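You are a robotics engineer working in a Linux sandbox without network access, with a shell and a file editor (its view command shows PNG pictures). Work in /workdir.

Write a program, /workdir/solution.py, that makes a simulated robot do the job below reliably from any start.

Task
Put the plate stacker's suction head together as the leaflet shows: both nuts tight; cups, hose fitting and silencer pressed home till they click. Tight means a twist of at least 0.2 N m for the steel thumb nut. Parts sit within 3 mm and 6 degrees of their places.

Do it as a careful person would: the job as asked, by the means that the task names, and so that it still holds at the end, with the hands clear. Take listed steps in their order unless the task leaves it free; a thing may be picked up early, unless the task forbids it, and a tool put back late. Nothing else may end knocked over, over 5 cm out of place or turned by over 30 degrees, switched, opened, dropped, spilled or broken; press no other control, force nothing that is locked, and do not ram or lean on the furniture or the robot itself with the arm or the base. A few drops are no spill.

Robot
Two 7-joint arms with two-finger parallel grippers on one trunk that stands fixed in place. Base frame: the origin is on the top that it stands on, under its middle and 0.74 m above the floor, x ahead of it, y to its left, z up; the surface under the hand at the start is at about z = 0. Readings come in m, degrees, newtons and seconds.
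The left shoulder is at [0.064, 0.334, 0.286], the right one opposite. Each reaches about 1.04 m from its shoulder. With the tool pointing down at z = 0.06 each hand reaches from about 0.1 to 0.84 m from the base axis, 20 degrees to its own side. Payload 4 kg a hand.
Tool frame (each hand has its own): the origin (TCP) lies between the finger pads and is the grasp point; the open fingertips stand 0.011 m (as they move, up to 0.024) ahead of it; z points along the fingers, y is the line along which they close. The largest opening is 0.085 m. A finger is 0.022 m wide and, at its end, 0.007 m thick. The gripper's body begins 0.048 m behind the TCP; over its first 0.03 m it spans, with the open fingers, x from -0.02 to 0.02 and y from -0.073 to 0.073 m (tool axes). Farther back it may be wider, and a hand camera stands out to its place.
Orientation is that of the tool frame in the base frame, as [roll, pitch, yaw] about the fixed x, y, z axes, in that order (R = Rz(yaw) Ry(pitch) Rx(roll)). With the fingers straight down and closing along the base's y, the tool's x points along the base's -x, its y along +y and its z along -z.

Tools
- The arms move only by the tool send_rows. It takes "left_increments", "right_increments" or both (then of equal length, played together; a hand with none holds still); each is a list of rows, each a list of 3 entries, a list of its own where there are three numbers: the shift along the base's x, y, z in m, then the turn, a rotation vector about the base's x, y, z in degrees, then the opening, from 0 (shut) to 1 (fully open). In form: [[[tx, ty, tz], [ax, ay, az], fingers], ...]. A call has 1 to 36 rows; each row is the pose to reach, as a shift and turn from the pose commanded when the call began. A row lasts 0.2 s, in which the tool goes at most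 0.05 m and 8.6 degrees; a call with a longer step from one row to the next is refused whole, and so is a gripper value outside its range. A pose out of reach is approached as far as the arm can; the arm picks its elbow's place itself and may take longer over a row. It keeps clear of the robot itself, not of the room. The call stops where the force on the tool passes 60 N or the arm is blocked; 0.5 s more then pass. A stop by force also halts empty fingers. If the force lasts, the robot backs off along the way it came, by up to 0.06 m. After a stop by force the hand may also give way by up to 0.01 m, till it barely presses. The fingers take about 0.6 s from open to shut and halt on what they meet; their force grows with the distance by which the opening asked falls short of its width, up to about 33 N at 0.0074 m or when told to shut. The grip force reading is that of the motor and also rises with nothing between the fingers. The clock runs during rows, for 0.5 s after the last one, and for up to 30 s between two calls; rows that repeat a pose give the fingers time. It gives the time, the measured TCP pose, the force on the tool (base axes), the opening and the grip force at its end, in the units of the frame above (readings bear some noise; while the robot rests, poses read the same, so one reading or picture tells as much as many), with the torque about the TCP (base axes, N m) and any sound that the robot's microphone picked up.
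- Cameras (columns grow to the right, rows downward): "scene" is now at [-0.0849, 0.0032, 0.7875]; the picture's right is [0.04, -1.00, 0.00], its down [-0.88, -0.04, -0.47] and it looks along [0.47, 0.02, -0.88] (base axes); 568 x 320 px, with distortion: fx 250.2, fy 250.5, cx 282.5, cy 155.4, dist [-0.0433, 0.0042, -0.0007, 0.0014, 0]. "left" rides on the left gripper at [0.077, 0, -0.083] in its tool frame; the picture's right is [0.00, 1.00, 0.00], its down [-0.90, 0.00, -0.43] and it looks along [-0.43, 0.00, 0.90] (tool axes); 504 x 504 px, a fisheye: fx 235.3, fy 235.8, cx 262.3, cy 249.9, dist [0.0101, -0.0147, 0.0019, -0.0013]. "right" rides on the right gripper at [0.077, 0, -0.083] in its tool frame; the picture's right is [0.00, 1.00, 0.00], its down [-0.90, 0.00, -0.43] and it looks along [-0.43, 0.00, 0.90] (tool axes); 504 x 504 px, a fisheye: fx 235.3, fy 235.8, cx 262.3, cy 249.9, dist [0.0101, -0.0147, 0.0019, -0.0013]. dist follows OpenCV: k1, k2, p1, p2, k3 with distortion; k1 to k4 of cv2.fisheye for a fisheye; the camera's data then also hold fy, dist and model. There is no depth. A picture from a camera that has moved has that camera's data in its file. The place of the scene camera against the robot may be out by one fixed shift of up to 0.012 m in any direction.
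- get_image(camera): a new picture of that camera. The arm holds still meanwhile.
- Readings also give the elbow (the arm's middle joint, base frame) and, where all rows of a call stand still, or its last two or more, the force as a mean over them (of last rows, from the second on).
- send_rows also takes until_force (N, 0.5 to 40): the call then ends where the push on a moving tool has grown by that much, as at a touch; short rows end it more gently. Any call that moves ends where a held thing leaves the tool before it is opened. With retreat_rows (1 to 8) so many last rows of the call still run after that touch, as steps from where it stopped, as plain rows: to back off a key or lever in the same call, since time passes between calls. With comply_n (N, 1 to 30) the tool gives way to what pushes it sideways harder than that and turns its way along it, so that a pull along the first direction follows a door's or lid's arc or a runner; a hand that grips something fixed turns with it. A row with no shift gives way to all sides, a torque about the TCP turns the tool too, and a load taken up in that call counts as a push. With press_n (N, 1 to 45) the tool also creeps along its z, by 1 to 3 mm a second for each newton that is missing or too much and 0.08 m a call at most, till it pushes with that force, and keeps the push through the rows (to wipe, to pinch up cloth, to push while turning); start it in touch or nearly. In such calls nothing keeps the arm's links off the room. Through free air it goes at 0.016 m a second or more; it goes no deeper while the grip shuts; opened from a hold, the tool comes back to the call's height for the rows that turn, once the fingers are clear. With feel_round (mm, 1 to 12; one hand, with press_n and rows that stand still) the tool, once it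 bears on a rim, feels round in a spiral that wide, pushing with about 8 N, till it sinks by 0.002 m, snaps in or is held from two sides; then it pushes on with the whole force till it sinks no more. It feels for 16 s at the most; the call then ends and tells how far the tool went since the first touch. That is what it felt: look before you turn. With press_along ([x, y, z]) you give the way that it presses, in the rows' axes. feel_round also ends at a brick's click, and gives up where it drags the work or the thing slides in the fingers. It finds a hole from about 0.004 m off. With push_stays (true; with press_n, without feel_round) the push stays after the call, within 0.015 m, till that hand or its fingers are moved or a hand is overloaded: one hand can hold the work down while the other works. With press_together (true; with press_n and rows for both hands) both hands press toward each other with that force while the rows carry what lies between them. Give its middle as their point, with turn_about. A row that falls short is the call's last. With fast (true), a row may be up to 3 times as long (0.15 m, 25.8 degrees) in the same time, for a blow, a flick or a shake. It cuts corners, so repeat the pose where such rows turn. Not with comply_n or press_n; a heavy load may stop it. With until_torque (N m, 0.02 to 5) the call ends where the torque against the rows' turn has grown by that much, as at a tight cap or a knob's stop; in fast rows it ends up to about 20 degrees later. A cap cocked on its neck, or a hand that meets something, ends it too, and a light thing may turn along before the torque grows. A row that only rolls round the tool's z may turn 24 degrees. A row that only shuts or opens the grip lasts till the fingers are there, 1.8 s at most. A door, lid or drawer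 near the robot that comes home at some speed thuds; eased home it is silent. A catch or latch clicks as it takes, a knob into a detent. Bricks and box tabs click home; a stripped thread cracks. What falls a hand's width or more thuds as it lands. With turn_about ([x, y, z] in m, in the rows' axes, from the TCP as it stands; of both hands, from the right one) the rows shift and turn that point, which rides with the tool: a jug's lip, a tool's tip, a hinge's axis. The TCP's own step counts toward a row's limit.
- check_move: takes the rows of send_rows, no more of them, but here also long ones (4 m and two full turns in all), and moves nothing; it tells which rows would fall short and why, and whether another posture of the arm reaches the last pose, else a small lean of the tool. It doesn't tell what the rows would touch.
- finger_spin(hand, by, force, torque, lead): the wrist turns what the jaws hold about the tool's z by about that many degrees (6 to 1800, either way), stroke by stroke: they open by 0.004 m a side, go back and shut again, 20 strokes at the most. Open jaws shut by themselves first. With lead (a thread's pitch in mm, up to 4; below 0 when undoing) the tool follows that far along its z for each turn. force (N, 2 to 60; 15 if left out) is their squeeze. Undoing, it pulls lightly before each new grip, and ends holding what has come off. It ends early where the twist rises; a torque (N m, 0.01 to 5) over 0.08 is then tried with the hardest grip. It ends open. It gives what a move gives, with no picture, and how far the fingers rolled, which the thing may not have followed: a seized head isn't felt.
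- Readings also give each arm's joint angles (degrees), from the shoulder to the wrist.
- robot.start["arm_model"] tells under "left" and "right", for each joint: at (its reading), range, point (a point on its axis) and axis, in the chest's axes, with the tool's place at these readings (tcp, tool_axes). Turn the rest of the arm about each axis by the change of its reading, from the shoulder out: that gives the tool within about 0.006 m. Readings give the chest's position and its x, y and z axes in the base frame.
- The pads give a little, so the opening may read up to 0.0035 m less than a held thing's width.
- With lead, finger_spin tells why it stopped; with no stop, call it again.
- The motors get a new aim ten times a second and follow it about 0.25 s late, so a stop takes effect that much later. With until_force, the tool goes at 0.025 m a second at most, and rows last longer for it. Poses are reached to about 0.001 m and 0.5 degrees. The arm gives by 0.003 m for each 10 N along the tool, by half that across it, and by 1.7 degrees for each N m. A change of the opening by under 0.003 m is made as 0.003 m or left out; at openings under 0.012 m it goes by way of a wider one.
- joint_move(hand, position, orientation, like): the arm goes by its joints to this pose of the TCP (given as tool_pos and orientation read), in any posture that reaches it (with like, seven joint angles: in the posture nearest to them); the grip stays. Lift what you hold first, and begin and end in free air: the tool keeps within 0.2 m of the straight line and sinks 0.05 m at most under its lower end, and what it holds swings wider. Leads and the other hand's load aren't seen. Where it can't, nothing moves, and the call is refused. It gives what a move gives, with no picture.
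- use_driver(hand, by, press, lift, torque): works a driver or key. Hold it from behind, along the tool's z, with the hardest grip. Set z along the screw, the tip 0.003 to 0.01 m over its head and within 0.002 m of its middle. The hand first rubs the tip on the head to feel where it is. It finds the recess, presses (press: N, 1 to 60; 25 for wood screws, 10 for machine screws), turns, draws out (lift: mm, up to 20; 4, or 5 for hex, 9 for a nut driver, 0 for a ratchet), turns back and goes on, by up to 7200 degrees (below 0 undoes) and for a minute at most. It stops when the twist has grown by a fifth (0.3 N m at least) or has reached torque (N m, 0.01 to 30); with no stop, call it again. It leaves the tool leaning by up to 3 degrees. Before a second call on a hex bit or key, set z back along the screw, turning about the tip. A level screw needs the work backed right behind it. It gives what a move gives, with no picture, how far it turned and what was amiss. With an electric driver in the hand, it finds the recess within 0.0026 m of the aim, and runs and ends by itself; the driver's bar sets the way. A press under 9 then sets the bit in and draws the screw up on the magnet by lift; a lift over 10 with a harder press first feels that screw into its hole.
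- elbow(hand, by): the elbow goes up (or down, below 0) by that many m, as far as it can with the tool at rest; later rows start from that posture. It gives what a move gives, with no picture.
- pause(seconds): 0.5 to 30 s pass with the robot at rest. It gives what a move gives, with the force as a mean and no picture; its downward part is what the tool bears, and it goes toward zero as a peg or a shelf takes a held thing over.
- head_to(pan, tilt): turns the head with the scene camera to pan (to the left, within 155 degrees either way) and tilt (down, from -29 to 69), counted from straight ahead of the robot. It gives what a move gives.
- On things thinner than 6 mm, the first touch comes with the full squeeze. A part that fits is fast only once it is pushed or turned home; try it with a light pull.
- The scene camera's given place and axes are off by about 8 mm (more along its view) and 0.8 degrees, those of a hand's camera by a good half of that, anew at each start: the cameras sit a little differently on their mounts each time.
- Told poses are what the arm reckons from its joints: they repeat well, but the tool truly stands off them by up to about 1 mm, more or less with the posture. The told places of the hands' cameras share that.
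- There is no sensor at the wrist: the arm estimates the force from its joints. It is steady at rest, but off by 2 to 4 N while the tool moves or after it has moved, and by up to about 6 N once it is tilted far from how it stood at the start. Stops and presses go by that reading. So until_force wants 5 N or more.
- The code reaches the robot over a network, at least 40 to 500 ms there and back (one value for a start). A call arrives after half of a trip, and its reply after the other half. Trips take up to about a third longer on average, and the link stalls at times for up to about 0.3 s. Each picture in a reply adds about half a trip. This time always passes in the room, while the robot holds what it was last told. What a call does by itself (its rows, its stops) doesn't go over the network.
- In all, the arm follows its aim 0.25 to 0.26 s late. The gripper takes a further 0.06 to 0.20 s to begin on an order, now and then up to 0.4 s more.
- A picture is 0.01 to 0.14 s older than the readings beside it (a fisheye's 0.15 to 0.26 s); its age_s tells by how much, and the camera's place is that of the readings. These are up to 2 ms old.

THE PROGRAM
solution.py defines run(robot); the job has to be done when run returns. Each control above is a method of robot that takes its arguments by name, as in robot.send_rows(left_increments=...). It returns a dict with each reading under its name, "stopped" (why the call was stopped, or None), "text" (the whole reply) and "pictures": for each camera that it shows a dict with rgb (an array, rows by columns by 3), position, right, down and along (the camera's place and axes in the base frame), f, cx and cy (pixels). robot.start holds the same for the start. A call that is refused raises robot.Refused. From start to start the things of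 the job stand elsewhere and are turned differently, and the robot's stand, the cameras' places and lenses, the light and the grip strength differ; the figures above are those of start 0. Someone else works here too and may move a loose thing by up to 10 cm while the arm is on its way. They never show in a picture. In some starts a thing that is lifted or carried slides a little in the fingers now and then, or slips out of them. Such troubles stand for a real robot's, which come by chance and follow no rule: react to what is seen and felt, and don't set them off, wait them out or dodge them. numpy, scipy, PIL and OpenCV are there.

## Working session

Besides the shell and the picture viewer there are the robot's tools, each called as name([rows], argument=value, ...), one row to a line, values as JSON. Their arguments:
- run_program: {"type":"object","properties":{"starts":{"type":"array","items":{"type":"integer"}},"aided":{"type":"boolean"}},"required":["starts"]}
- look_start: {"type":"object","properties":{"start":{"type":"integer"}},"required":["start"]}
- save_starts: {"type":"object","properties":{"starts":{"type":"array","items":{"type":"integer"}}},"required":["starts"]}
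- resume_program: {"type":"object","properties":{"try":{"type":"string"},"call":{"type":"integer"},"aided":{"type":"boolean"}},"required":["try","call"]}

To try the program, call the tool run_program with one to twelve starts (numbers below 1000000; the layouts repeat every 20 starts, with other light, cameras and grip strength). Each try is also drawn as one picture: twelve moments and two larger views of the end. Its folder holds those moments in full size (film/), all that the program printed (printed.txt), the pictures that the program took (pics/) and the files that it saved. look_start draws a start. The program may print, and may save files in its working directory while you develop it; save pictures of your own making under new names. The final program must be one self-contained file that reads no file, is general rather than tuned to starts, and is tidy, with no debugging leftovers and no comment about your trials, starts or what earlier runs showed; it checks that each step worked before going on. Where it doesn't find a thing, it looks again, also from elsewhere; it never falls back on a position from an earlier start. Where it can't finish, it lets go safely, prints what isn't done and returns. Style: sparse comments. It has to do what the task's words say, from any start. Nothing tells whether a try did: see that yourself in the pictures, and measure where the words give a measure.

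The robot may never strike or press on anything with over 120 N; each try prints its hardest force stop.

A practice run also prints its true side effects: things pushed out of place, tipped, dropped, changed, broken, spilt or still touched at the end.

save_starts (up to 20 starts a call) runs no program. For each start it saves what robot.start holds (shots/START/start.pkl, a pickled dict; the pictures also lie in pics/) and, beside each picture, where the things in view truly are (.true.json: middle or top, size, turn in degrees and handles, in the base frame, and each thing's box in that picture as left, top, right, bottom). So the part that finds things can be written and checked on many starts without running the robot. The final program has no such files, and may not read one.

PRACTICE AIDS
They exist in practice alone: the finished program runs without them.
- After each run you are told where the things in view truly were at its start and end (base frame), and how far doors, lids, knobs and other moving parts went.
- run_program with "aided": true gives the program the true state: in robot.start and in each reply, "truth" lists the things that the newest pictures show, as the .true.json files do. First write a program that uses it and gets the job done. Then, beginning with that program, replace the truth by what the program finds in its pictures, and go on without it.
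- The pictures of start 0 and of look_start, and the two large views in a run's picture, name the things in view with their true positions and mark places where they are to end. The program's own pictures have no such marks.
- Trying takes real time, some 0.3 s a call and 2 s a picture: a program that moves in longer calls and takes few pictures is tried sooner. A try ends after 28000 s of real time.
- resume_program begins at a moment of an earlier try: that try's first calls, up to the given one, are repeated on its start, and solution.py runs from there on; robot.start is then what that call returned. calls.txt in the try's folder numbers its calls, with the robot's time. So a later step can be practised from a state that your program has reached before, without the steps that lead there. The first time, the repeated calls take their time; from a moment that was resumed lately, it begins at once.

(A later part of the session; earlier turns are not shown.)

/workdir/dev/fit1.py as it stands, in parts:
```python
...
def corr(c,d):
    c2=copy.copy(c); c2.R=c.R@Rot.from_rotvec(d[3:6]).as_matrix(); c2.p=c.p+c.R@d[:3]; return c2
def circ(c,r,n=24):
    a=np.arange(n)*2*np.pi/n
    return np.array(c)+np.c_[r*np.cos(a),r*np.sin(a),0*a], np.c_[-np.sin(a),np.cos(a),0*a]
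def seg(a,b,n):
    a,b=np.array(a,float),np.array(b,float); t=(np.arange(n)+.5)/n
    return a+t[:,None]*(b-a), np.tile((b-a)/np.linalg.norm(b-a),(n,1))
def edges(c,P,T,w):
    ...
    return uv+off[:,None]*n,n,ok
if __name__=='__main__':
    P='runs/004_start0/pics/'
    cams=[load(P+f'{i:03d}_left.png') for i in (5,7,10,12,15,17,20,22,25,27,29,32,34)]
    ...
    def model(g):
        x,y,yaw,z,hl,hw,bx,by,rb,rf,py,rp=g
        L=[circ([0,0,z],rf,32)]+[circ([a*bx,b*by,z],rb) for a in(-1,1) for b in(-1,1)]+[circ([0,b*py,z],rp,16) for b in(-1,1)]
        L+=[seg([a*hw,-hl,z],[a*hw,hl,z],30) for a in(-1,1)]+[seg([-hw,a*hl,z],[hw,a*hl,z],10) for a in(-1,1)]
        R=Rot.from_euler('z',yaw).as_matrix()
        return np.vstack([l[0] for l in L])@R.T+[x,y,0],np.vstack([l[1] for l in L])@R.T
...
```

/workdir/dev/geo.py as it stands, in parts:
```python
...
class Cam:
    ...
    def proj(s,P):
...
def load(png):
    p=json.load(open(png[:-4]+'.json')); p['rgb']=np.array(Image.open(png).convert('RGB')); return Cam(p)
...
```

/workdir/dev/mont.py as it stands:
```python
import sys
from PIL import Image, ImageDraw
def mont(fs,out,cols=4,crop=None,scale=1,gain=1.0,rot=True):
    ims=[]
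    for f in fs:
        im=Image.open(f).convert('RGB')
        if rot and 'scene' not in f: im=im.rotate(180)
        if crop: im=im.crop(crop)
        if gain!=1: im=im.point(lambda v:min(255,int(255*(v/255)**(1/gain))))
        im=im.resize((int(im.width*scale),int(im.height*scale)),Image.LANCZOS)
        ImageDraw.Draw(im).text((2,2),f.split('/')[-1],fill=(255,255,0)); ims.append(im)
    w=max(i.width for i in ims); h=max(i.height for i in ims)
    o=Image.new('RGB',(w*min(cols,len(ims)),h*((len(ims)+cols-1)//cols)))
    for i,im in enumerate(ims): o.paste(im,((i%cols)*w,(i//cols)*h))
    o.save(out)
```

View /workdir/pics/a.png

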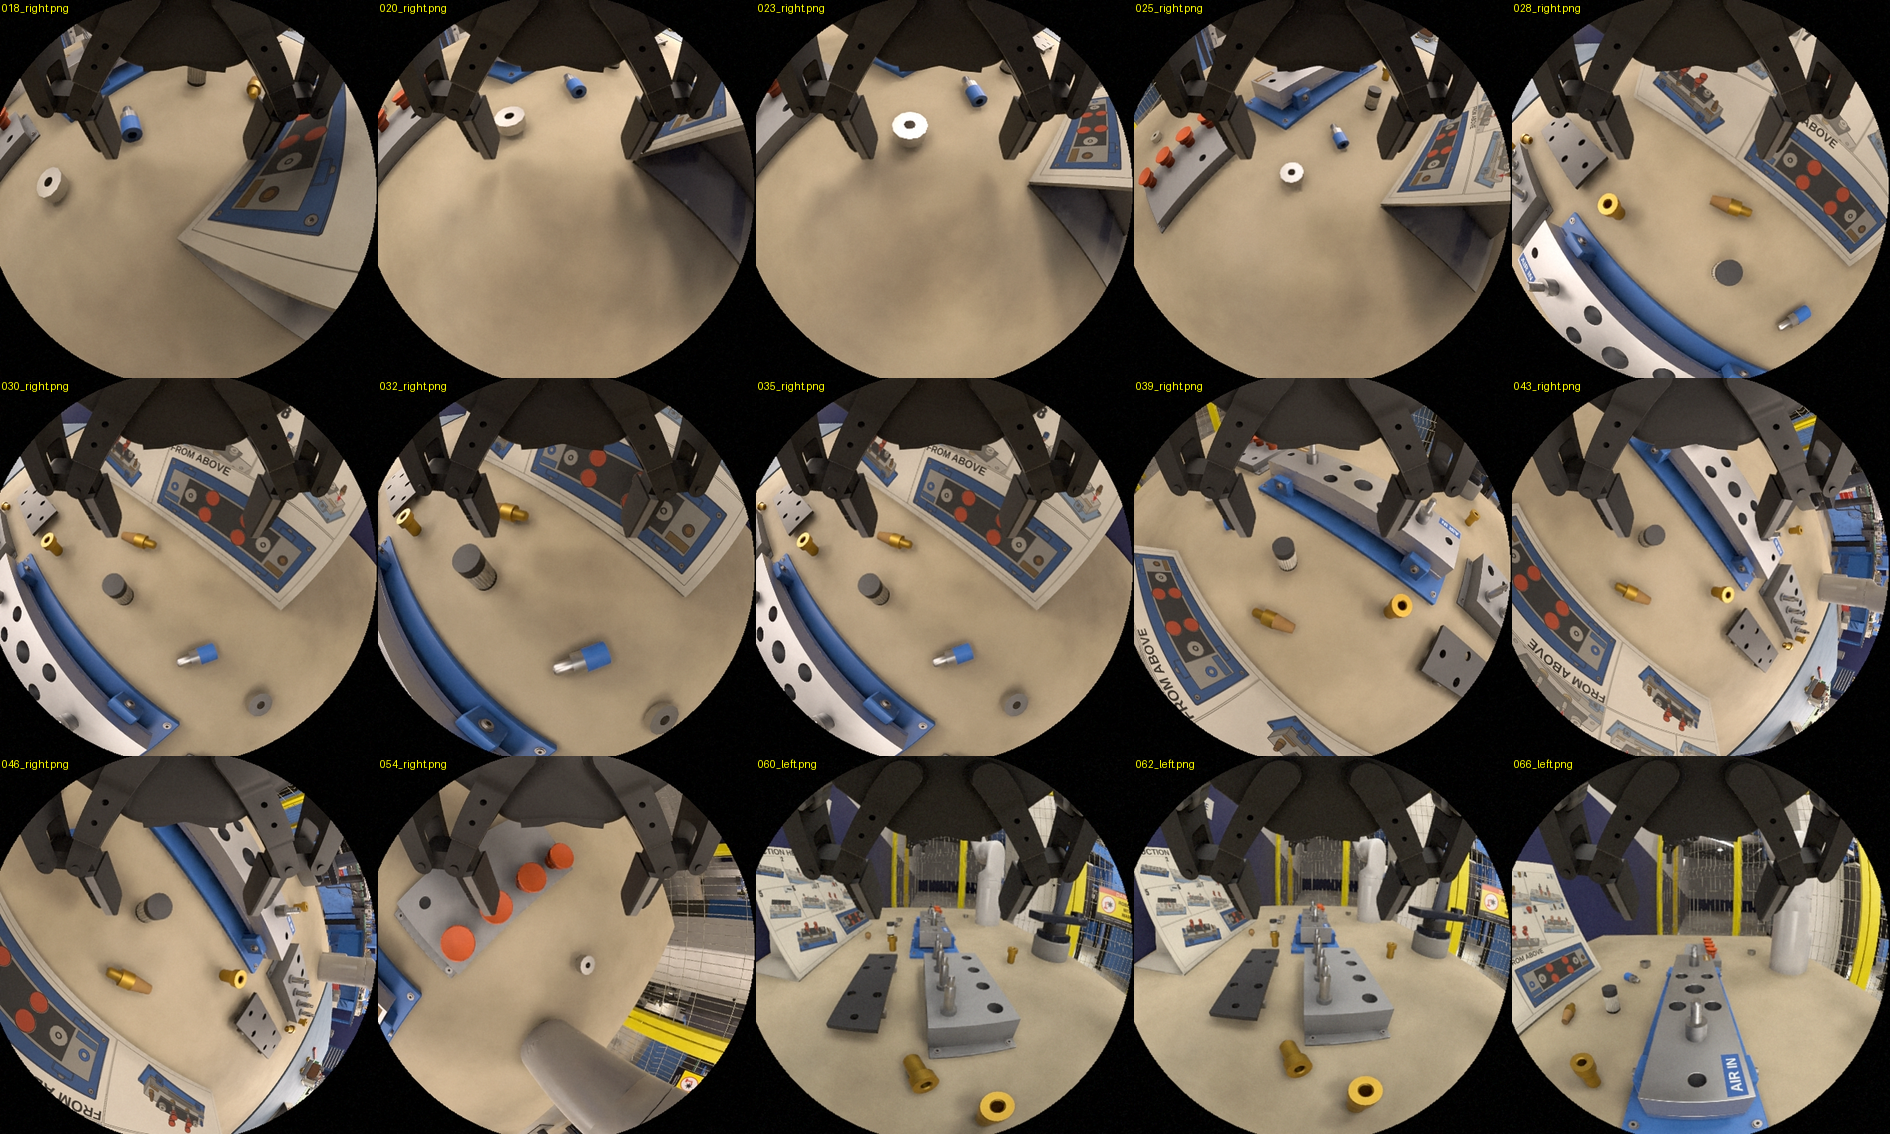

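```bash
cd /workdir; cat > dev/fit2.py <<'EOF'
import sys; sys.path.insert(0,'dev')
from fit1 import *
z=.052
L=[circ([0,0,z],.0114,32)]+[circ([a*.017,b*.036,z],.00837) for a in(-1,1) for b in(-1,1)]+[circ([0,b*.119,z],.00525,16) for b in(-1,1)]
L+=[seg([a*.03175,-.135,z],[a*.03175,.135,z],30) for a in(-1,1)]
Pm=np.vstack([l[0] for l in L]);Tm=np.vstack([l[1] for l in L])
fs=[f for f in sorted(glob.glob('runs/005_start0/pics/*right.png')) if '/000' not in f][:2]+['runs/005_start0/pics/039_right.png','runs/004_start0/pics/074_right.png','runs/002_start0/pics/037_right.png','runs/002_start0/pics/039_right.png']
cams=[load(f) for f in fs]
v=np.r_[np.zeros(6),.29,-.14,0]
for w in [10,8,6,4,3,2,2]:
    E=[edges(corr(c,v[:6]),Pm+v[6:],Tm,w) for c in cams]
    s=least_squares(lambda v:np.concatenate([((corr(c,v[:6]).proj(Pm+v[6:])-e)*n).sum(1)[ok] for c,(e,n,ok) in zip(cams,E)]+[(v[6:]-[.29,-.14,0])*1e3]),v,loss='cauchy',f_scale=max(.3,w/6),x_scale=1e-3); v=s.x
print(np.median(abs(s.fun)),np.round(v[:3]*1e3,2),np.degrees(v[3:6]),v[6:])
np.save('dev/he0_right.npy',v[:6])
EOF
python3 dev/fit2.py
cat > dev/side.py <<'EOF'
import sys; sys.path.insert(0,'dev')
from fit1 import *
HE={h:np.load(f'dev/he0_{h}.npy') for h in('left','right')}
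def cal(f): return corr(load(f),HE['left' if 'left' in f else 'right'])
def side(f,o,a,lo,hi,w=16,s=9,gain=1.25):
    c=cal(f) if isinstance(f,str) else f; o=np.array(o,float); a=np.array(a,float); a/=np.linalg.norm(a)
    b=np.cross(a,c.p-o); b/=np.linalg.norm(b)
    U,V=np.meshgrid(np.arange(-w,w,1/s),np.arange(hi,lo,-1/s))
    p=c.proj(o+(U[...,None]*b+V[...,None]*a)*1e-3).astype(np.float32)
    im=cv2.remap(c.rgb,p[...,0],p[...,1],cv2.INTER_LANCZOS4); im=(255*(im/255)**(1/gain)).astype(np.uint8)
    for v in range(int(np.ceil(lo/5)*5),int(hi),5):
        y=int((hi-v)*s); cv2.line(im,(0,y),(10,y),(255,0,0),1); cv2.putText(im,str(v),(12,y+4),0,.35,(255,0,0))
        for u in range(-15,16,5): cv2.circle(im,(int((u+w)*s),y),1,(0,255,0),-1)
    d=(c.p-o); cv2.putText(im,'el %.0f'%np.degrees(np.arcsin(d@a/np.linalg.norm(d))),(40,12),0,.4,(255,0,0))
    return im
def row(ims,out):
    h=max(i.shape[0] for i in ims); Image.fromarray(np.hstack([np.pad(i,((0,h-i.shape[0]),(0,4),(0,0))) for i in ims])).save(out)
if __name__=='__main__':
    P='runs/005_start0/pics/'; Q='runs/004_start0/pics/'
    yd=lambda y:[np.cos(np.radians(y)),np.sin(np.radians(y)),0]
    off=np.array([-.001,0,.0009])
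    row([side(P+'032_right.png',[.406,-.256,.008],yd(-33),-25,25),side(P+'028_right.png',[.464,-.125,.009],yd(161),-27,27),side(Q+'048_left.png',np.array([.324,.254,.009])+off,np.array(yd(130))+[0,0,.12],-22,22),
     side(P+'062_left.png',np.array([.294,.203,0])+off,[0,0,1],20,80),side(Q+'034_left.png',np.array([.29,-.062,0])+off,[0,0,1],42,102),side(Q+'032_left.png',np.array([.406,-.159,0])+off,[0,0,1],-10,50),side(P+'025_right.png',[.248,-.441,0],[0,0,1],5,55)],'pics/a.png')
EOF
python3 dev/side.py
```

```text
0.16942907768384363 [2.33 0.99 4.73] [ 0.15944072 -0.44613278  0.02936952] [ 0.29052449 -0.14008849 -0.00057301]
```

View /workdir/pics/a.png

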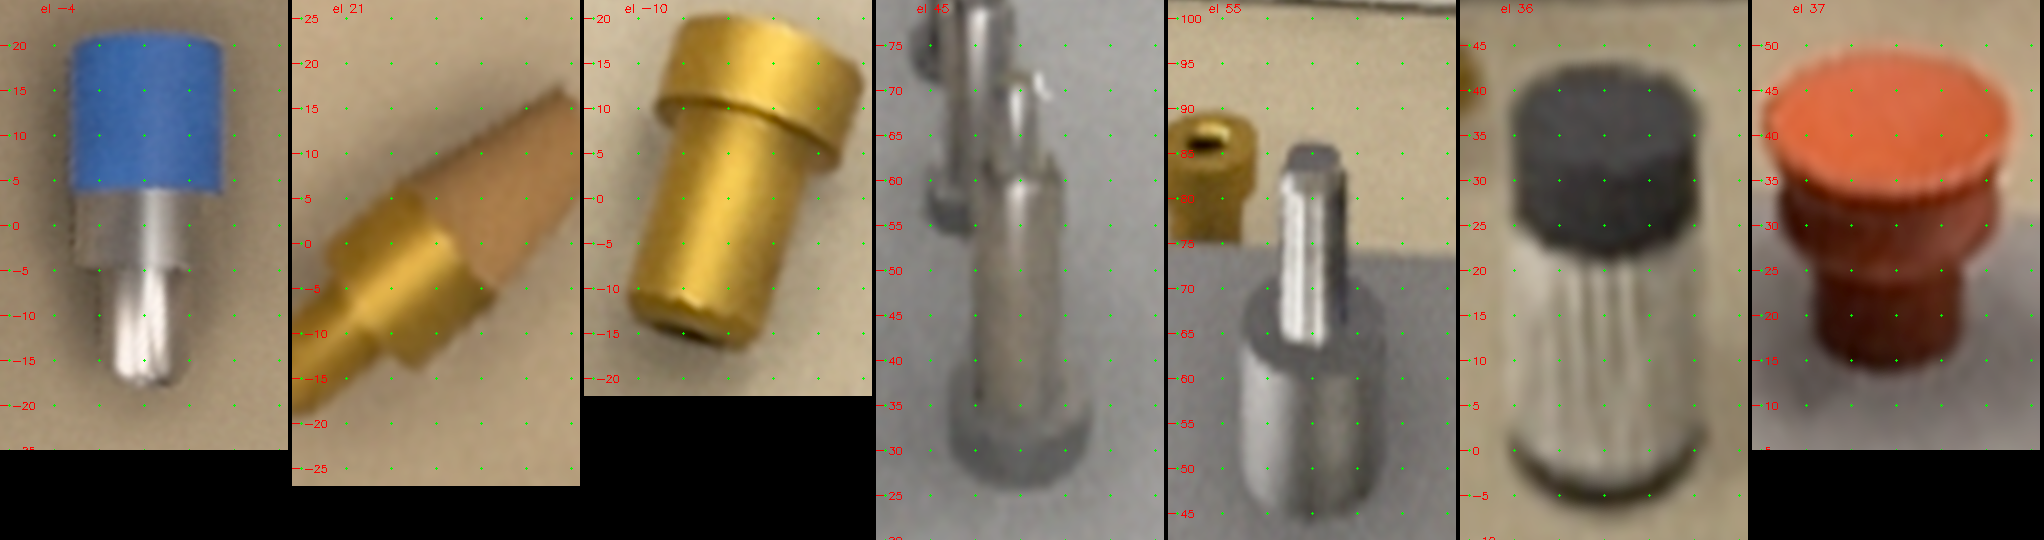

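```bash
cd /workdir
python3 -c "
import pickle,numpy as np
from scipy.spatial.transform import Rotation as Rot
np.set_printoptions(precision=4,suppress=True,linewidth=200)
for st in (0,5,11):
  s=pickle.load(open(f'shots/{st}/start.pkl','rb'))
  for h in('left','right'):
    m=s['arm_model'][h]; P=np.array(m['point']+[m['tcp']]); A=np.array(m['axis']); R=np.eye(3); p=P[0]; ps=[];ax=[]
    for i in range(7):
        ps.append(p); ax.append(R@A[i]); R=R@Rot.from_rotvec(-np.radians(m['at'][i])*A[i]/np.linalg.norm(A[i])).as_matrix(); p=p+R@(P[i+1]-P[i])
    if st==0: print(h,np.c_[ps,ax])
    print(p,(R@np.array(m['tool_axes']).T).round(3).tolist())
"; python3 -c "
from PIL import Image
im=Image.open('runs/005_start0/film.png'); print(im.size)"
```

```text
left [[ 0.06    0.33   -0.1283  0.      0.     -1.    ]
 [ 0.06    0.3354  0.     -0.0001  1.      0.    ]
 [ 0.06    0.3417  0.2104 -0.0001  0.      1.    ]
 [ 0.06    0.3354  0.4207  0.      1.     -0.    ]
 [ 0.0598  0.329   0.6292 -0.0002  0.0001  1.    ]
 [ 0.0598  0.3288  0.7351  0.      1.     -0.    ]
 [ 0.0598  0.3286  0.9026 -0.0001  0.      1.    ]]
[0.0598 0.3285 1.0446] [[-1.0, -0.0, -0.0], [0.0, -1.0, 0.0], [-0.0, 0.0, 1.0]]
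right [[ 0.06   -0.33   -0.1283  0.      0.      1.    ]
 [ 0.06   -0.3353  0.      0.      1.      0.    ]
 [ 0.0599 -0.3418  0.2104  0.     -0.     -1.    ]
 [ 0.06   -0.3353  0.4208 -0.0001  1.      0.    ]
 [ 0.0599 -0.329   0.6291  0.      0.     -1.    ]
 [ 0.0599 -0.3288  0.7351 -0.      1.      0.0001]
 [ 0.0599 -0.3286  0.9025  0.0001  0.0001 -1.    ]]
[ 0.0599 -0.3286  1.0446] [[-1.0, 0.0, -0.0], [-0.0, -1.0, -0.0], [-0.0, -0.0, 1.0]]
[0.0601 0.3287 1.0447] [[-1.0, 0.0, -0.0], [-0.0, -1.0, -0.0], [-0.0, -0.0, 1.0]]
[ 0.0602 -0.3287  1.0447] [[-1.0, 0.0, 0.0], [-0.0, -1.0, 0.0], [0.0, 0.0, 1.0]]
[0.06   0.3286 1.0446] [[-1.0, -0.0, -0.0], [0.0, -1.0, 0.0], [-0.0, 0.0, 1.0]]
[ 0.06   -0.3287  1.0447] [[-1.0, -0.0, -0.0], [0.0, -1.0, 0.0], [-0.0, 0.0, 1.0]]
(1280, 1000)
```

View /workdir/runs/005_start0/film.png

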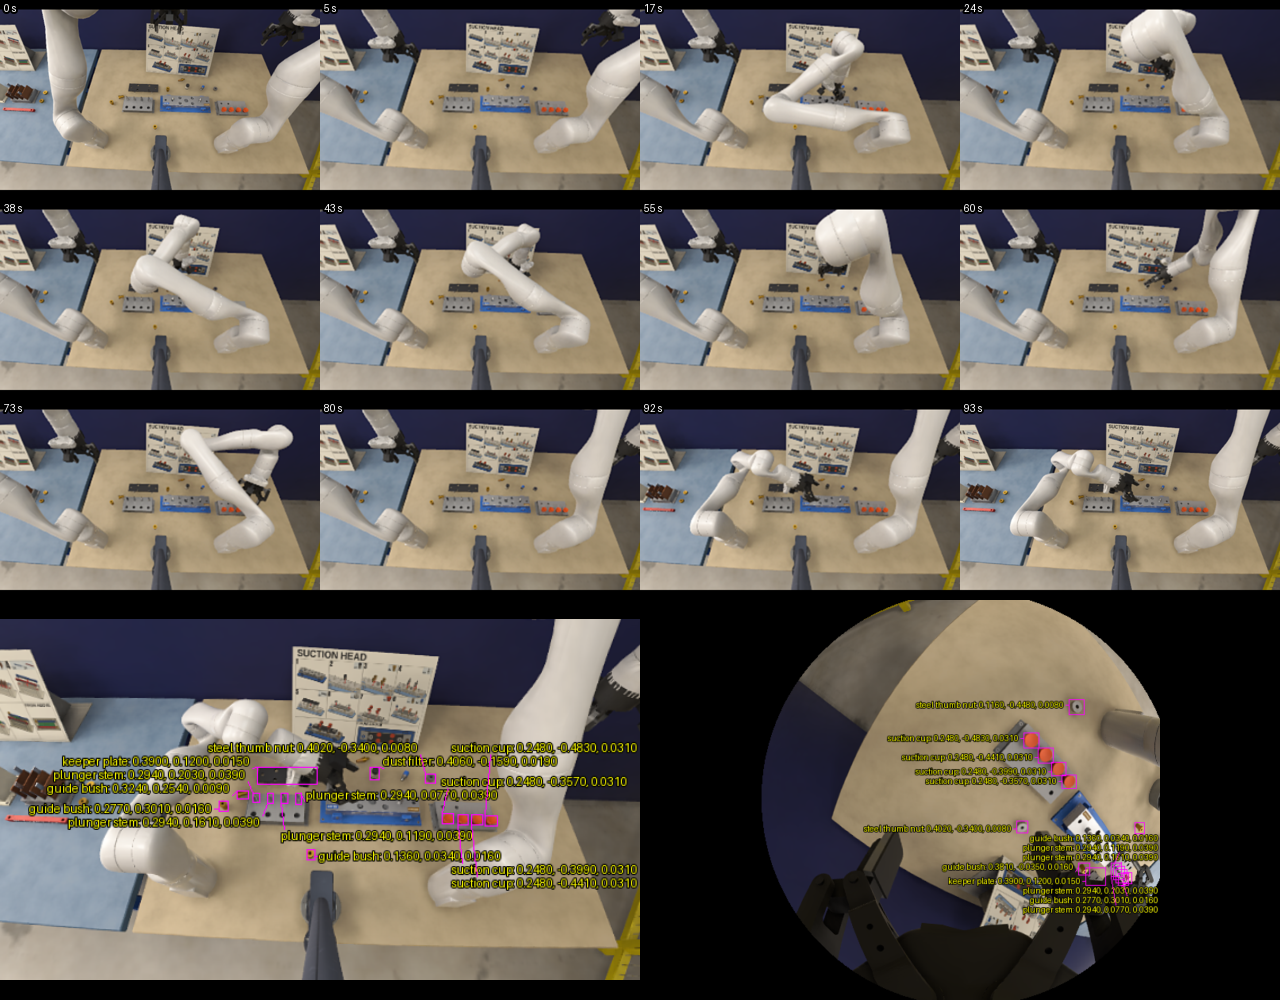

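```bash
cd /workdir; mkdir -p src; cat > src/a_geometry.py <<'EOF'
"""Assembles the plate stacker's suction head in the order of its leaflet."""
import itertools

import cv2
import numpy as np
from scipy.optimize import least_squares
from scipy.spatial.transform import Rotation

MM = 1e-3
EX, EY, EZ = np.eye(3)
CAMERA_AT = np.array([0.077, 0.0, -0.083])
DOWN = np.diag([-1.0, 1.0, -1.0])


class Trouble(Exception):
    """A step did not work out; it may be tried again."""


def unit(v):
    v = np.asarray(v, float)
    return v / (np.linalg.norm(v, axis=-1, keepdims=True) + 1e-12)


def turn(vector):
    return Rotation.from_rotvec(vector).as_matrix()


def about_z(degrees):
    return turn(np.radians(degrees) * EZ)


def rotvec(R):
    return Rotation.from_matrix(R).as_rotvec()


def angle(a, b):
    return float(np.degrees(np.arccos(np.clip(unit(a) @ unit(b), -1, 1))))


def attitude(yaw=0.0, tilt=0.0, side=0.0):
    """Tool axes: fingers down, the camera toward the robot; tilt swings the fingers away from the camera."""
    return about_z(yaw) @ turn(np.radians(side) * EX) @ turn(-np.radians(tilt) * EY) @ DOWN


def frame_of(axis):
    z = unit(axis)
    x = unit(np.cross(EY if abs(z[1]) < 0.9 else EX, z))
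    return np.column_stack([x, np.cross(z, x), z])


class Pose:
    def __init__(self, p=(0, 0, 0), R=np.eye(3)):
        self.p, self.R = np.array(p, float), np.array(R, float)

    def __call__(self, points):
        return np.asarray(points, float) @ self.R.T + self.p

    def __mul__(self, other):
        return Pose(self(other.p), self.R @ other.R)

    def inv(self):
        return Pose(-self.p @ self.R, self.R.T)

    def local(self, points):
        return (np.asarray(points, float) - self.p) @ self.R

    def shifted(self, d):
        return Pose(self.p + d, self.R)

    def nudged(self, v):
        """Moved by a shift and a rotation vector in its own axes."""
        return self * Pose(v[:3], turn(v[3:6]))

    @property
    def axis(self):
        return self.R[:, 2]
EOF
cat > src/b_kinematics.py <<'EOF'


# ---------------------------------------------------------------- kinematics

def spin(k, a):
    """Rotations by the angles a about axis k (1 is y, 2 is z)."""
    i, j = (k + 1) % 3, (k + 2) % 3
    R = np.zeros(np.shape(a) + (3, 3))
    R[..., k, k] = 1
    R[..., i, i] = R[..., j, j] = np.cos(a)
    R[..., j, i] = np.sin(a)
    R[..., i, j] = -np.sin(a)
    return R


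def wrap(a):
    return (a + np.pi) % (2 * np.pi) - np.pi


class Chain:
    """A shoulder-elbow-wrist arm whose joints turn about z, y, z, y, z, y, z when it stands upright."""
    AXES = (2, 1, 2, 1, 2, 1, 2)

    def __init__(self, model, chest):
        points = np.array(model['point'] + [model['tcp']])
        R, self.links, self.signs = np.eye(3), [], []
        for i, k in enumerate(self.AXES):
            axis = unit(model['axis'][i])
            self.signs.append(np.sign((R @ axis)[k]))
            R = R @ turn(-np.radians(model['at'][i]) * axis)
            self.links.append(R @ (points[i + 1] - points[i]))
        self.signs = np.array(self.signs)
        self.tool = np.diag(np.sign(np.diag(R @ np.array(model['tool_axes']).T)))
        self.foot = points[0] + chest
        self.low, self.high = np.radians(model['range']).T

    def forward(self, q):
        """Joint points with the TCP last, joint axes and tool axes for joint angles of shape (n, 7)."""
        R, points, axes = np.eye(3), [np.tile(self.foot, (len(q), 1))], []
        for i, k in enumerate(self.AXES):
            R = R @ spin(k, self.signs[i] * q[:, i])
            axes.append(R[:, :, k] * self.signs[i])
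            points.append(points[-1] + R @ self.links[i])
        return np.stack(points, 1), np.stack(axes, 1), R @ self.tool

    def pose(self, q):
        points, _, R = self.forward(q[None])
        return Pose(points[0, -1], R[0])

    def track(self, q, p, R, steps=4):
        """Least joint motion from q to the poses (p, R); also tells which were reached."""
        for _ in range(steps):
            points, axes, now = self.forward(q)
            miss = np.concatenate([p - points[:, -1], rotvec(R @ now.transpose(0, 2, 1))], 1)
            J = np.concatenate([np.cross(axes, points[:, -1:] - points[:, :-1]), axes], 2)
            dq = (J @ np.linalg.solve(J.transpose(0, 2, 1) @ J + 1e-5 * np.eye(6), miss[..., None]))[..., 0]
            q = q + np.clip(dq, -0.3, 0.3)
        return q, np.abs(miss).max(1) < 1e-3

    def postures(self, p, R, swivels):
        """Joint angles of shape (poses, variants, 7) for a set of upper-arm rolls and both wrist flips."""
        upper, fore, hand = (sum(link[2] for link in self.links[i:i + 2]) for i in (1, 3, 5))
        reach = p - R[:, :, 2] * hand - self.foot - self.links[0][2] * EZ
        bend = np.arccos(np.clip(((reach ** 2).sum(1) - upper ** 2 - fore ** 2) / (2 * upper * fore), -1, 1))
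        found = []
        for roll in np.radians(swivels):
            vx, vy = fore * np.sin(bend) * np.cos(roll), fore * np.sin(bend) * np.sin(roll)
            out = np.sqrt(np.maximum(reach[:, 0] ** 2 + reach[:, 1] ** 2 - vy ** 2, 1e-6))
            lean = np.arctan2(out, reach[:, 2]) - np.arctan2(vx, upper + fore * np.cos(bend))
            pan = np.arctan2(reach[:, 1], reach[:, 0]) - np.arctan2(vy, out)
            W = (spin(2, pan) @ spin(1, lean) @ spin(2, roll) @ spin(1, bend)).transpose(0, 2, 1) @ R @ self.tool
            for s in (1, -1):
                wrist = [np.arctan2(s * W[:, 1, 2], s * W[:, 0, 2]), s * np.arccos(np.clip(W[:, 2, 2], -1, 1)),
                         np.arctan2(s * W[:, 2, 1], -s * W[:, 2, 0])]
                found.append(np.column_stack([pan, lean, np.full(len(p), roll), bend] + wrist) * self.signs)
        q = np.stack(found, 1)
        n = q.shape[1]
        q, reached = self.track(q.reshape(-1, 7), np.repeat(p, n, 0), np.repeat(R, n, 0))
        return wrap(q).reshape(-1, n, 7), reached.reshape(-1, n)

    def margins(self, q):
        return np.degrees(np.minimum(q - self.low, self.high - q))
EOF
cat > dev/simple.py <<'EOF'

class A:
    def __init__(s, robot, hand):
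        s.robot, s.hand = robot, hand
        s.ch = Chain(robot.start['arm_model'][hand], np.array(robot.start['chest position']))
        s.upd(robot.start); s.sync(); s.g = 1.0
    def upd(s, r):
        s.last = r; s.m = Pose(r[s.hand + '_tool_pos'], Rotation.from_euler('xyz', r[s.hand + '_orientation'], degrees=True).as_matrix())
        s.q = np.radians(r[s.hand + '_joint angles'])
        if r['stopped']: print('STOP', r['stopped'])
    def sync(s): s.c = s.m
    def jm(s, p, R, sw=(0, 20, -20, 40, -40, 60, -60)):
        q, ok = s.ch.postures(np.array([p], float), R[None], sw); q, ok = q[0], ok[0]
        cost = np.abs(q[:, 2]) + .3 * np.abs(q[:, 4]) + 100 * (~ok) + 100 * (s.ch.margins(q).min(1) < 2)
        i = cost.argmin(); t0 = s.last['t']
        try:
            r = s.robot.joint_move(hand=s.hand, position=list(map(float, p)), orientation=Rotation.from_matrix(R).as_euler('xyz', degrees=True).tolist(), like=np.degrees(q[i]).tolist())
        except s.robot.Refused as e:
            print('REFUSED', e, cost[i]); return
        dq = np.degrees(np.abs(q[i] - s.q)).max()
        s.upd(r); s.c = Pose(p, R)
        print('jm', s.hand, 'err', np.round((s.m.p - p) * 1e3, 1), np.degrees(rotvec(s.m.R @ R.T)).round(1), 'dq', np.degrees(s.q - q[i]).round(), 'max %.0f dt %.1f' % (dq, r['t'] - t0), 'cost %.1f' % cost[i])
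        return r
    def go(s, p=None, R=None, g=None, step=0.04, hold=0, **kw):
        p = s.c.p if p is None else np.array(p, float); R = s.c.R if R is None else R
        if g is not None: s.g = g
        d = p - s.c.p; rv = np.degrees(rotvec(R @ s.c.R.T))
        n = int(max(1, np.ceil(np.linalg.norm(d) / step), np.ceil(np.linalg.norm(rv) / 8)))
        rows = [[(d * k / n).tolist(), (rv * k / n).tolist(), s.g] for k in range(1, n + 1)]
        r = s.robot.send_rows(**{s.hand + '_increments': rows + [rows[-1]] * hold}, **kw)
        s.upd(r); s.c = Pose(p, R)
        if r['stopped']: s.sync()
        return r
    def shot(s, tag=''):
        s.robot.get_image(camera=s.hand)
    def show(s, tag=''):
        r = s.last; h = s.hand
        print(tag, 't', r['t'], r[h + '_tool_pos'], 'F', r[h + '_wrist_force'], 'w', r[h + '_grip_width'], r[h + '_finger_force'], {k: v for k, v in r.items() if not k.startswith(('left_', 'right_', 'chest', 'head', 'left j', 'right j')) and k not in ('t', 'text', 'pictures', 'truth', 'stopped')})
EOF
cat src/a_geometry.py src/b_kinematics.py dev/simple.py > solution.py; cat >> solution.py <<'EOF'

def run(robot):
    L, R = A(robot, 'left'), A(robot, 'right')
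    R.jm([0.35, -0.5, 0.3], attitude(30))
    # post
    L.jm([0.22, 0.0, 0.25], attitude(180, 25)); L.shot()
    L.jm([0.15, 0.13, 0.2], attitude(-120, 30)); L.shot()
    L.jm([0.36, 0.1, 0.25], attitude(-90, 0))
    # right gripper seen from the left camera
    R.jm([0.35, -0.2, 0.2], attitude(0))
    L.jm([0.35, -0.02, 0.33], attitude(-90, 60)); L.shot()
    R.go(g=0.25, hold=4); L.shot()
    R.jm([0.35, -0.2, 0.2], attitude(90)); L.shot()
    R.go(g=1, hold=4); L.shot()
    R.jm([0.35, -0.2, 0.2], attitude(-90)); L.shot()
    # small steps
    for d in (0.0002, 0.0002, 0.0002, -0.0002, -0.0002, 0.0005, -0.001):
        R.go(R.c.p + [d, 0, 0]); print(d, np.round((R.m.p - R.c.p) * 1e3, 1))
    def inspect(H, p, gz, op, yaw, O):
        H.jm([p[0], p[1], 0.15], attitude(yaw)); H.go(g=op)
        H.go([p[0], p[1], gz], hold=1); H.show('at'); H.go(g=0, hold=3); H.show('grip'); H.shot()
        H.go([p[0], p[1], 0.2]); H.show('lift'); H.shot()
        s = 1 if H is R else -1
        H.jm([0.35, -0.1 - 0.045 * s, 0.3], attitude(90 * -s + 180 * 0 + 0)); H.show('moved')
        O.jm([0.35, -0.1 + 0.08 * s, 0.34], attitude(-90 * s, 70)); O.shot()
        O.jm([0.35, -0.1 + 0.25 * s, 0.34], attitude(-90 * s, 30))
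        H.jm([p[0], p[1], 0.2], attitude(yaw)); H.go([p[0], p[1], gz + 0.0005], hold=1); H.go(g=op, hold=2); H.go([p[0], p[1], 0.2])
    L.jm([0.35, 0.15, 0.34], attitude(-90, 30))
    inspect(R, [0.4065, -0.159], 0.038 - 0.008 + 0.024, 0.5, 0, L)
    inspect(R, [0.2485, -0.399], 0.042 - 0.008 + 0.024, 0.6, 90, L)
    inspect(R, [0.4025, -0.34], 0.003 + 0.024, 0.6, 0, L)
    R.jm([0.35, -0.4, 0.34], attitude(90, 30))
    inspect(L, [0.293, 0.119], 0.071 - 0.018 + 0.024, 0.4, 0, R)
    inspect(L, [0.380, -0.035], 0.032 - 0.007 + 0.024, 0.5, 0, R)
EOF
```

```text
(no output)
```

run_program(starts=[0])

```text
start 0: the program ran to its end; ended at 307 s after 101 calls; force stops 0; side effects: none; picture: runs/006_start0/film.png
truly, at the start (base frame, m): guide bush middle [0.324, 0.254, 0.009], turned -140.0 degrees; plunger stem middle [0.294, 0.203, 0.039], turned -90.0 degrees; guide bush middle [0.381, -0.035, 0.016], turned 134.0 degrees; plunger stem middle [0.294, 0.161, 0.039], turned -90.0 degrees; guide bush middle [0.136, 0.034, 0.016], turned 156.0 degrees; plunger stem middle [0.294, 0.119, 0.039], turned -90.0 degrees; guide bush middle [0.277, 0.301, 0.016], turned -57.0 degrees; plunger stem middle [0.294, 0.077, 0.039], turned -90.0 degrees; dust filter middle [0.406, -0.159, 0.019], turned 51.0 degrees; keeper plate middle [0.39, 0.12, 0.015], turned -90.0 degrees; suction cup middle [0.248, -0.357, 0.031], turned -90.0 degrees; suction cup middle [0.248, -0.399, 0.031], turned -90.0 degrees; suction cup middle [0.248, -0.441, 0.031], turned -90.0 degrees; suction cup middle [0.248, -0.483, 0.031], turned -90.0 degrees; steel thumb nut middle [0.116, -0.448, 0.008], turned -152.0 degrees; steel thumb nut middle [0.402, -0.34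, 0.008], turned -108.0 degrees
truly, at the end (base frame, m): guide bush middle [0.324, 0.254, 0.009], turned -140.0 degrees; plunger stem middle [0.294, 0.203, 0.039], turned -90.0 degrees; guide bush middle [0.381, -0.034, 0.016], turned 134.0 degrees; plunger stem middle [0.294, 0.161, 0.039], turned -90.0 degrees; guide bush middle [0.136, 0.034, 0.016], turned 156.0 degrees; plunger stem middle [0.294, 0.119, 0.039], turned -90.0 degrees; guide bush middle [0.277, 0.301, 0.016], turned -57.0 degrees; plunger stem middle [0.294, 0.077, 0.039], turned -90.0 degrees; dust filter middle [0.406, -0.16, 0.019], turned 49.0 degrees; keeper plate middle [0.39, 0.12, 0.015], turned -90.0 degrees; suction cup middle [0.248, -0.357, 0.031], turned -90.0 degrees; suction cup middle [0.248, -0.399, 0.031], turned -90.0 degrees; suction cup middle [0.248, -0.441, 0.031], turned -90.0 degrees; suction cup middle [0.248, -0.483, 0.031], turned -90.0 degrees; steel thumb nut middle [0.116, -0.448, 0.008], turned -152.0 degrees; steel thumb nut middle [0.402, -0.34, 0.008], turned -111.0 degrees
.5  0. ] [-0.1  0.  -0.1] dq [-1.  0. -1.  0.  1.  0. -1.] max 223 dt 12.2 cost 0.4
at t 186.7 [0.4025, -0.3397, 0.0265] F [-1.1, 0.5, -0.1] w 0.0508 0.0 {}
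grip t 188.8 [0.4026, -0.3398, 0.0266] F [-0.9, 0.5, -0.3] w 0.0245 33.3 {}
lift t 191.1 [0.4023, -0.3392, 0.1997] F [-0.3, -0.6, 0.3] w 0.0245 32.9 {}
jm right err [-0.4 -0.1  0.3] [-0.2 -0.1  0.1] dq [-4.  0. -4. -0.  1.  0. -1.] max 112 dt 7.1 cost 0.0
moved t 198.2 [0.3496, -0.1451, 0.3003] F [0.9, -0.4, -0.6] w 0.0245 32.8 {}
jm left err [ 0.2  0.  -0.3] [ 0.2 -0.  -0.3] dq [-2.  0. -2. -0.  1. -1. -0.] max 55 dt 44.5 cost 0.5
jm left err [-0.1  0.   0. ] [ 0.   0.2 -0.2] dq [ 3.  0.  3. -0.  0.  0. -0.] max 54 dt 4.2 cost 0.2
jm right err [0.2 0.5 0.3] [0.2 0.1 0.2] dq [ 2.  0.  2. -0. -1.  0.  1.] max 229 dt 20.7 cost 0.4
jm right err [ 0.4  0.3 -0.2] [ 0.2 -0.1 -0.2] dq [ 3.  0.  4.  0. -1.  0.  1.] max 119 dt 7.0 cost 0.1
jm left err [-0.1  0.1  0.1] [0.2 0.  0. ] dq [-1.  0. -1. -0.  1.  0. -1.] max 223 dt 37.8 cost 0.0
at t 247.0 [0.2929, 0.119, 0.0764] F [-0.4, -1.2, 1.4] w 0.0336 0.1 {}
grip t 248.8 [0.2929, 0.1189, 0.0767] F [-0.4, -1.2, 1.7] w 0.0101 33.0 {}
lift t 250.9 [0.2924, 0.1193, 0.2003] F [1.5, 0.0, 0.4] w 0.0101 32.6 {}
jm left err [ 0.1 -0.6  0. ] [-0.   0.1  0. ] dq [ 0.  0.  0. -0. -0.  0.  0.] max 100 dt 6.5 cost 0.0
moved t 257.4 [0.3501, -0.0556, 0.3] F [0.3, -2.0, 0.6] w 0.0101 33.5 {}
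jm right err [0.  0.1 0.3] [ 0.  -0.1 -0.1] dq [-0. -0. -0.  0. -0. -0.  0.] max 34 dt 28.4 cost 0.3
jm right err [-0.1 -0.1  0.1] [ 0.  -0.1 -0. ] dq [ 6. -0.  6.  0. -0.  0.  1.] max 32 dt 3.2 cost 0.1
jm left err [0.1 0.1 0. ] [-0.  -0.2  0. ] dq [-3.  0. -4. -0.  1. -0. -1.] max 101 dt 12.1 cost 0.0
jm left err [-0.3 -0.7 -0.3] [ 0.1 -0.1  0. ] dq [-2.  0. -3. -0.  2. -0. -2.] max 26 dt 2.2 cost 0.0
at t 279.8 [0.3798, -0.0349, 0.049] F [0.7, 0.2, -0.2] w 0.0423 0.1 {}
grip t 281.8 [0.3798, -0.0348, 0.049] F [0.7, 0.3, -0.2] w 0.022 32.5 {}
lift t 284.0 [0.3796, -0.0348, 0.2005] F [1.7, 1.9, -0.2] w 0.022 32.7 {}
jm left err [-0.3 -0.1  0.2] [-0.  -0.1 -0.3] dq [-0. -0. -0.  0.  0. -0.  0.] max 93 dt 6.1 cost 0.0
moved t 290.1 [0.3497, -0.0551, 0.3002] F [1.3, -1.0, 1.3] w 0.022 33.1 {}
jm right err [ 0.5  0.  -0.1] [0.1 0.  0.3] dq [ 1.  0.  1. -0. -0.  0.  0.] max 32 dt 29.4 cost 0.3
jm right err [-0.2  0.   0.2] [0.1 0.  0.2] dq [ 4.  0.  4.  0. -0.  0.  1.] max 32 dt 3.1 cost 0.1
jm left err [-0.3  0.2 -0.2] [ 0.1  0.1 -0. ] dq [ 1.  0.  1. -0. -1.  0.  1.] max 94 dt 11.7 cost 0.0
```

```bash
cd /workdir; head -52 runs/006_start0/printed.txt | cut -c1-150; python3 -c "
import sys,glob; sys.path.insert(0,'dev')
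from mont import *
fs=[f for f in sorted(glob.glob('runs/006_start0/pics/*.png')) if '/000' not in f]
print([f[-13:-4] for f in fs])
mont(fs[:10],'pics/a.png',cols=5,scale=.75,gain=1.5)
"
```

```text
jm right err [-0.1  0.4  0.6] [-0.2 -0.1 -0. ] dq [ 1. -0.  1.  0.  0. -0.  0.] max 44 dt 2.9 cost 0.0
jm left err [-0.2 -0.1  0.2] [ 0.1 -0.  -0. ] dq [ 1.  0.  1. -0. -0.  0.  0.] max 183 dt 13.2 cost 0.1
jm left err [-0.1  0.6 -0.4] [-0.  -0.   0.3] dq [ 5. -0.  5.  0.  0. -0. -0.] max 48 dt 3.6 cost 0.2
jm left err [ 0.3  0.  -0.3] [-0.2 -0.1  0.1] dq [ 0. -0.  1.  0. -0. -0.  0.] max 73 dt 5.2 cost 0.0
jm right err [-0.3 -0.1 -0.2] [ 0. -0. -0.] dq [-2.  0. -2. -0.  1. -0. -1.] max 275 dt 33.9 cost 0.0
jm left err [ 0.4  0.2 -0.3] [-0.1  0.1 -0.1] dq [-1.  0. -2. -0.  0. -0.  0.] max 76 dt 19.7 cost 0.4
jm right err [-0.2  0.4 -0.5] [0.1 0.1 0.2] dq [ 0.  0.  1.  0. -0.  0.  1.] max 269 dt 15.0 cost 0.0
jm right err [-0.4  0.3 -0.4] [ 0.   0.1 -0. ] dq [-3.  0. -3. -0.  1.  0. -1.] max 179 dt 10.5 cost 0.0
0.0002 [-0.6  0.3 -0.4]
0.0002 [ 0.3  0.4 -0.1]
0.0002 [ 0.   0.4 -0.2]
-0.0002 [ 0.2  0.4 -0.2]
-0.0002 [ 0.4  0.4 -0.2]
0.0005 [-0.1  0.4 -0.2]
-0.001 [-0.2  0.2 -0.5]
jm left err [-0.1  0.2  0. ] [-0.1  0.1  0. ] dq [ 5. -0.  5.  0.  0. -0. -0.] max 45 dt 42.5 cost 0.2
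jm right err [-0.2  0.  -0.4] [-0.1  0.1 -0.2] dq [-3.  0. -3. -0.  2.  0. -2.] max 89 dt 8.7 cost 0.0
at t 92.7 [0.4062, -0.1593, 0.0538] F [-0.5, -0.5, -0.2] w 0.0423 0.0 {}
grip t 94.6 [0.4062, -0.1593, 0.0542] F [-0.6, -0.3, 1.0] w 0.0213 33.2 {}
lift t 96.7 [0.4066, -0.1586, 0.2011] F [-0.1, -1.4, 0.5] w 0.0213 33.1 {}
jm right err [ 0.1 -0.1  0.3] [ 0.  -0.   0.2] dq [ 2. -0.  2.  0. -0.  0.  1.] max 95 dt 6.3 cost 0.0
moved t 103.0 [0.3501, -0.1451, 0.3003] F [-0.4, -1.0, 0.7] w 0.0213 32.7 {}
jm left err [-0.1  0.  -0.4] [ 0.2  0.2 -0.1] dq [-1.  0. -1. -0.  0. -0. -0.] max 54 dt 22.5 cost 0.5
jm left err [ 0.3  0.2 -0.5] [-0.3  0.1 -0.2] dq [ 4.  0.  4.  0. -0.  0.  0.] max 54 dt 4.3 cost 0.2
jm right err [-0.1 -0.5 -0.1] [ 0.   0.2 -0.2] dq [-2.  0. -2. -0.  1.  0. -1.] max 96 dt 13.8 cost 0.0
jm right err [-0.5  0.4 -0.2] [ 0.  -0.1  0.1] dq [14. -1. 14.  1. -0. -0.  0.] max 223 dt 12.2 cost 0.0
at t 138.2 [0.2488, -0.399, 0.1053] F [-0.4, -1.7, 0.5] w 0.0508 0.0 {'right hand out of reach, approached as far as the arm can': 'row 2 (row 2: join
grip t 140.2 [0.2488, -0.399, 0.1053] F [-0.3, -1.8, 0.4] w 0.0 24.6 {}
lift t 142.4 [0.2486, -0.3989, 0.2475] F [-0.4, 0.1, -0.4] w 0.0 24.5 {}
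jm right err [ 0.   0.1 -0.4] [-0.1 -0.1  0. ] dq [-5.  0. -6. -0.  1. -0. -1.] max 114 dt 7.2 cost 0.0
moved t 149.6 [0.35, -0.1449, 0.2996] F [-0.3, -1.1, -0.1] w 0.0 24.3 {}
jm left err [ 0.   0.  -0.3] [-0.1  0.1 -0.3] dq [-2.  0. -2. -0.  0. -0. -0.] max 54 dt 42.3 cost 0.5
jm left err [0.1 0.6 0.4] [-0.   0.  -0.1] dq [ 3. -0.  3. -0.  0.  0. -0.] max 54 dt 4.3 cost 0.2
jm right err [-0.3  0.1 -0.2] [-0.2 -0.   0.1] dq [ 0. -0.  0.  0.  0. -0. -0.] max 126 dt 15.4 cost 0.0
jm right err [-0.1 -0.5  0. ] [-0.1  0.  -0.1] dq [-1.  0. -1.  0.  1.  0. -1.] max 223 dt 12.2 cost 0.4
at t 186.7 [0.4025, -0.3397, 0.0265] F [-1.1, 0.5, -0.1] w 0.0508 0.0 {}
grip t 188.8 [0.4026, -0.3398, 0.0266] F [-0.9, 0.5, -0.3] w 0.0245 33.3 {}
lift t 191.1 [0.4023, -0.3392, 0.1997] F [-0.3, -0.6, 0.3] w 0.0245 32.9 {}
jm right err [-0.4 -0.1  0.3] [-0.2 -0.1  0.1] dq [-4.  0. -4. -0.  1.  0. -1.] max 112 dt 7.1 cost 0.0
moved t 198.2 [0.3496, -0.1451, 0.3003] F [0.9, -0.4, -0.6] w 0.0245 32.8 {}
jm left err [ 0.2  0.  -0.3] [ 0.2 -0.  -0.3] dq [-2.  0. -2. -0.  1. -1. -0.] max 55 dt 44.5 cost 0.5
jm left err [-0.1  0.   0. ] [ 0.   0.2 -0.2] dq [ 3.  0.  3. -0.  0.  0. -0.] max 54 dt 4.2 cost 0.2
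jm right err [0.2 0.5 0.3] [0.2 0.1 0.2] dq [ 2.  0.  2. -0. -1.  0.  1.] max 229 dt 20.7 cost 0.4
jm right err [ 0.4  0.3 -0.2] [ 0.2 -0.1 -0.2] dq [ 3.  0.  4.  0. -1.  0.  1.] max 119 dt 7.0 cost 0.1
jm left err [-0.1  0.1  0.1] [0.2 0.  0. ] dq [-1.  0. -1. -0.  1.  0. -1.] max 223 dt 37.8 cost 0.0
at t 247.0 [0.2929, 0.119, 0.0764] F [-0.4, -1.2, 1.4] w 0.0336 0.1 {}
grip t 248.8 [0.2929, 0.1189, 0.0767] F [-0.4, -1.2, 1.7] w 0.0101 33.0 {}
lift t 250.9 [0.2924, 0.1193, 0.2003] F [1.5, 0.0, 0.4] w 0.0101 32.6 {}
jm left err [ 0.1 -0.6  0. ] [-0.   0.1  0. ] dq [ 0.  0.  0. -0. -0.  0.  0.] max 100 dt 6.5 cost 0.0
moved t 257.4 [0.3501, -0.0556, 0.3] F [0.3, -2.0, 0.6] w 0.0101 33.5 {}
jm right err [0.  0.1 0.3] [ 0.  -0.1 -0.1] dq [-0. -0. -0.  0. -0. -0.  0.] max 34 dt 28.4 cost 0.3
jm right err [-0.1 -0.1  0.1] [ 0.  -0.1 -0. ] dq [ 6. -0.  6.  0. -0.  0.  1.] max 32 dt 3.2 cost 0.1
['/004_left', '/006_left', '/012_left', '/015_left', '/018_left', '/020_left', '/023_left', '039_right', '042_right', '/046_left', '059_right', '062_right', '/066_left', '078_right', '080_right', '/084_left', '/098_left', '/100_left', '104_right', '/115_left', '/117_left', '121_right']
```

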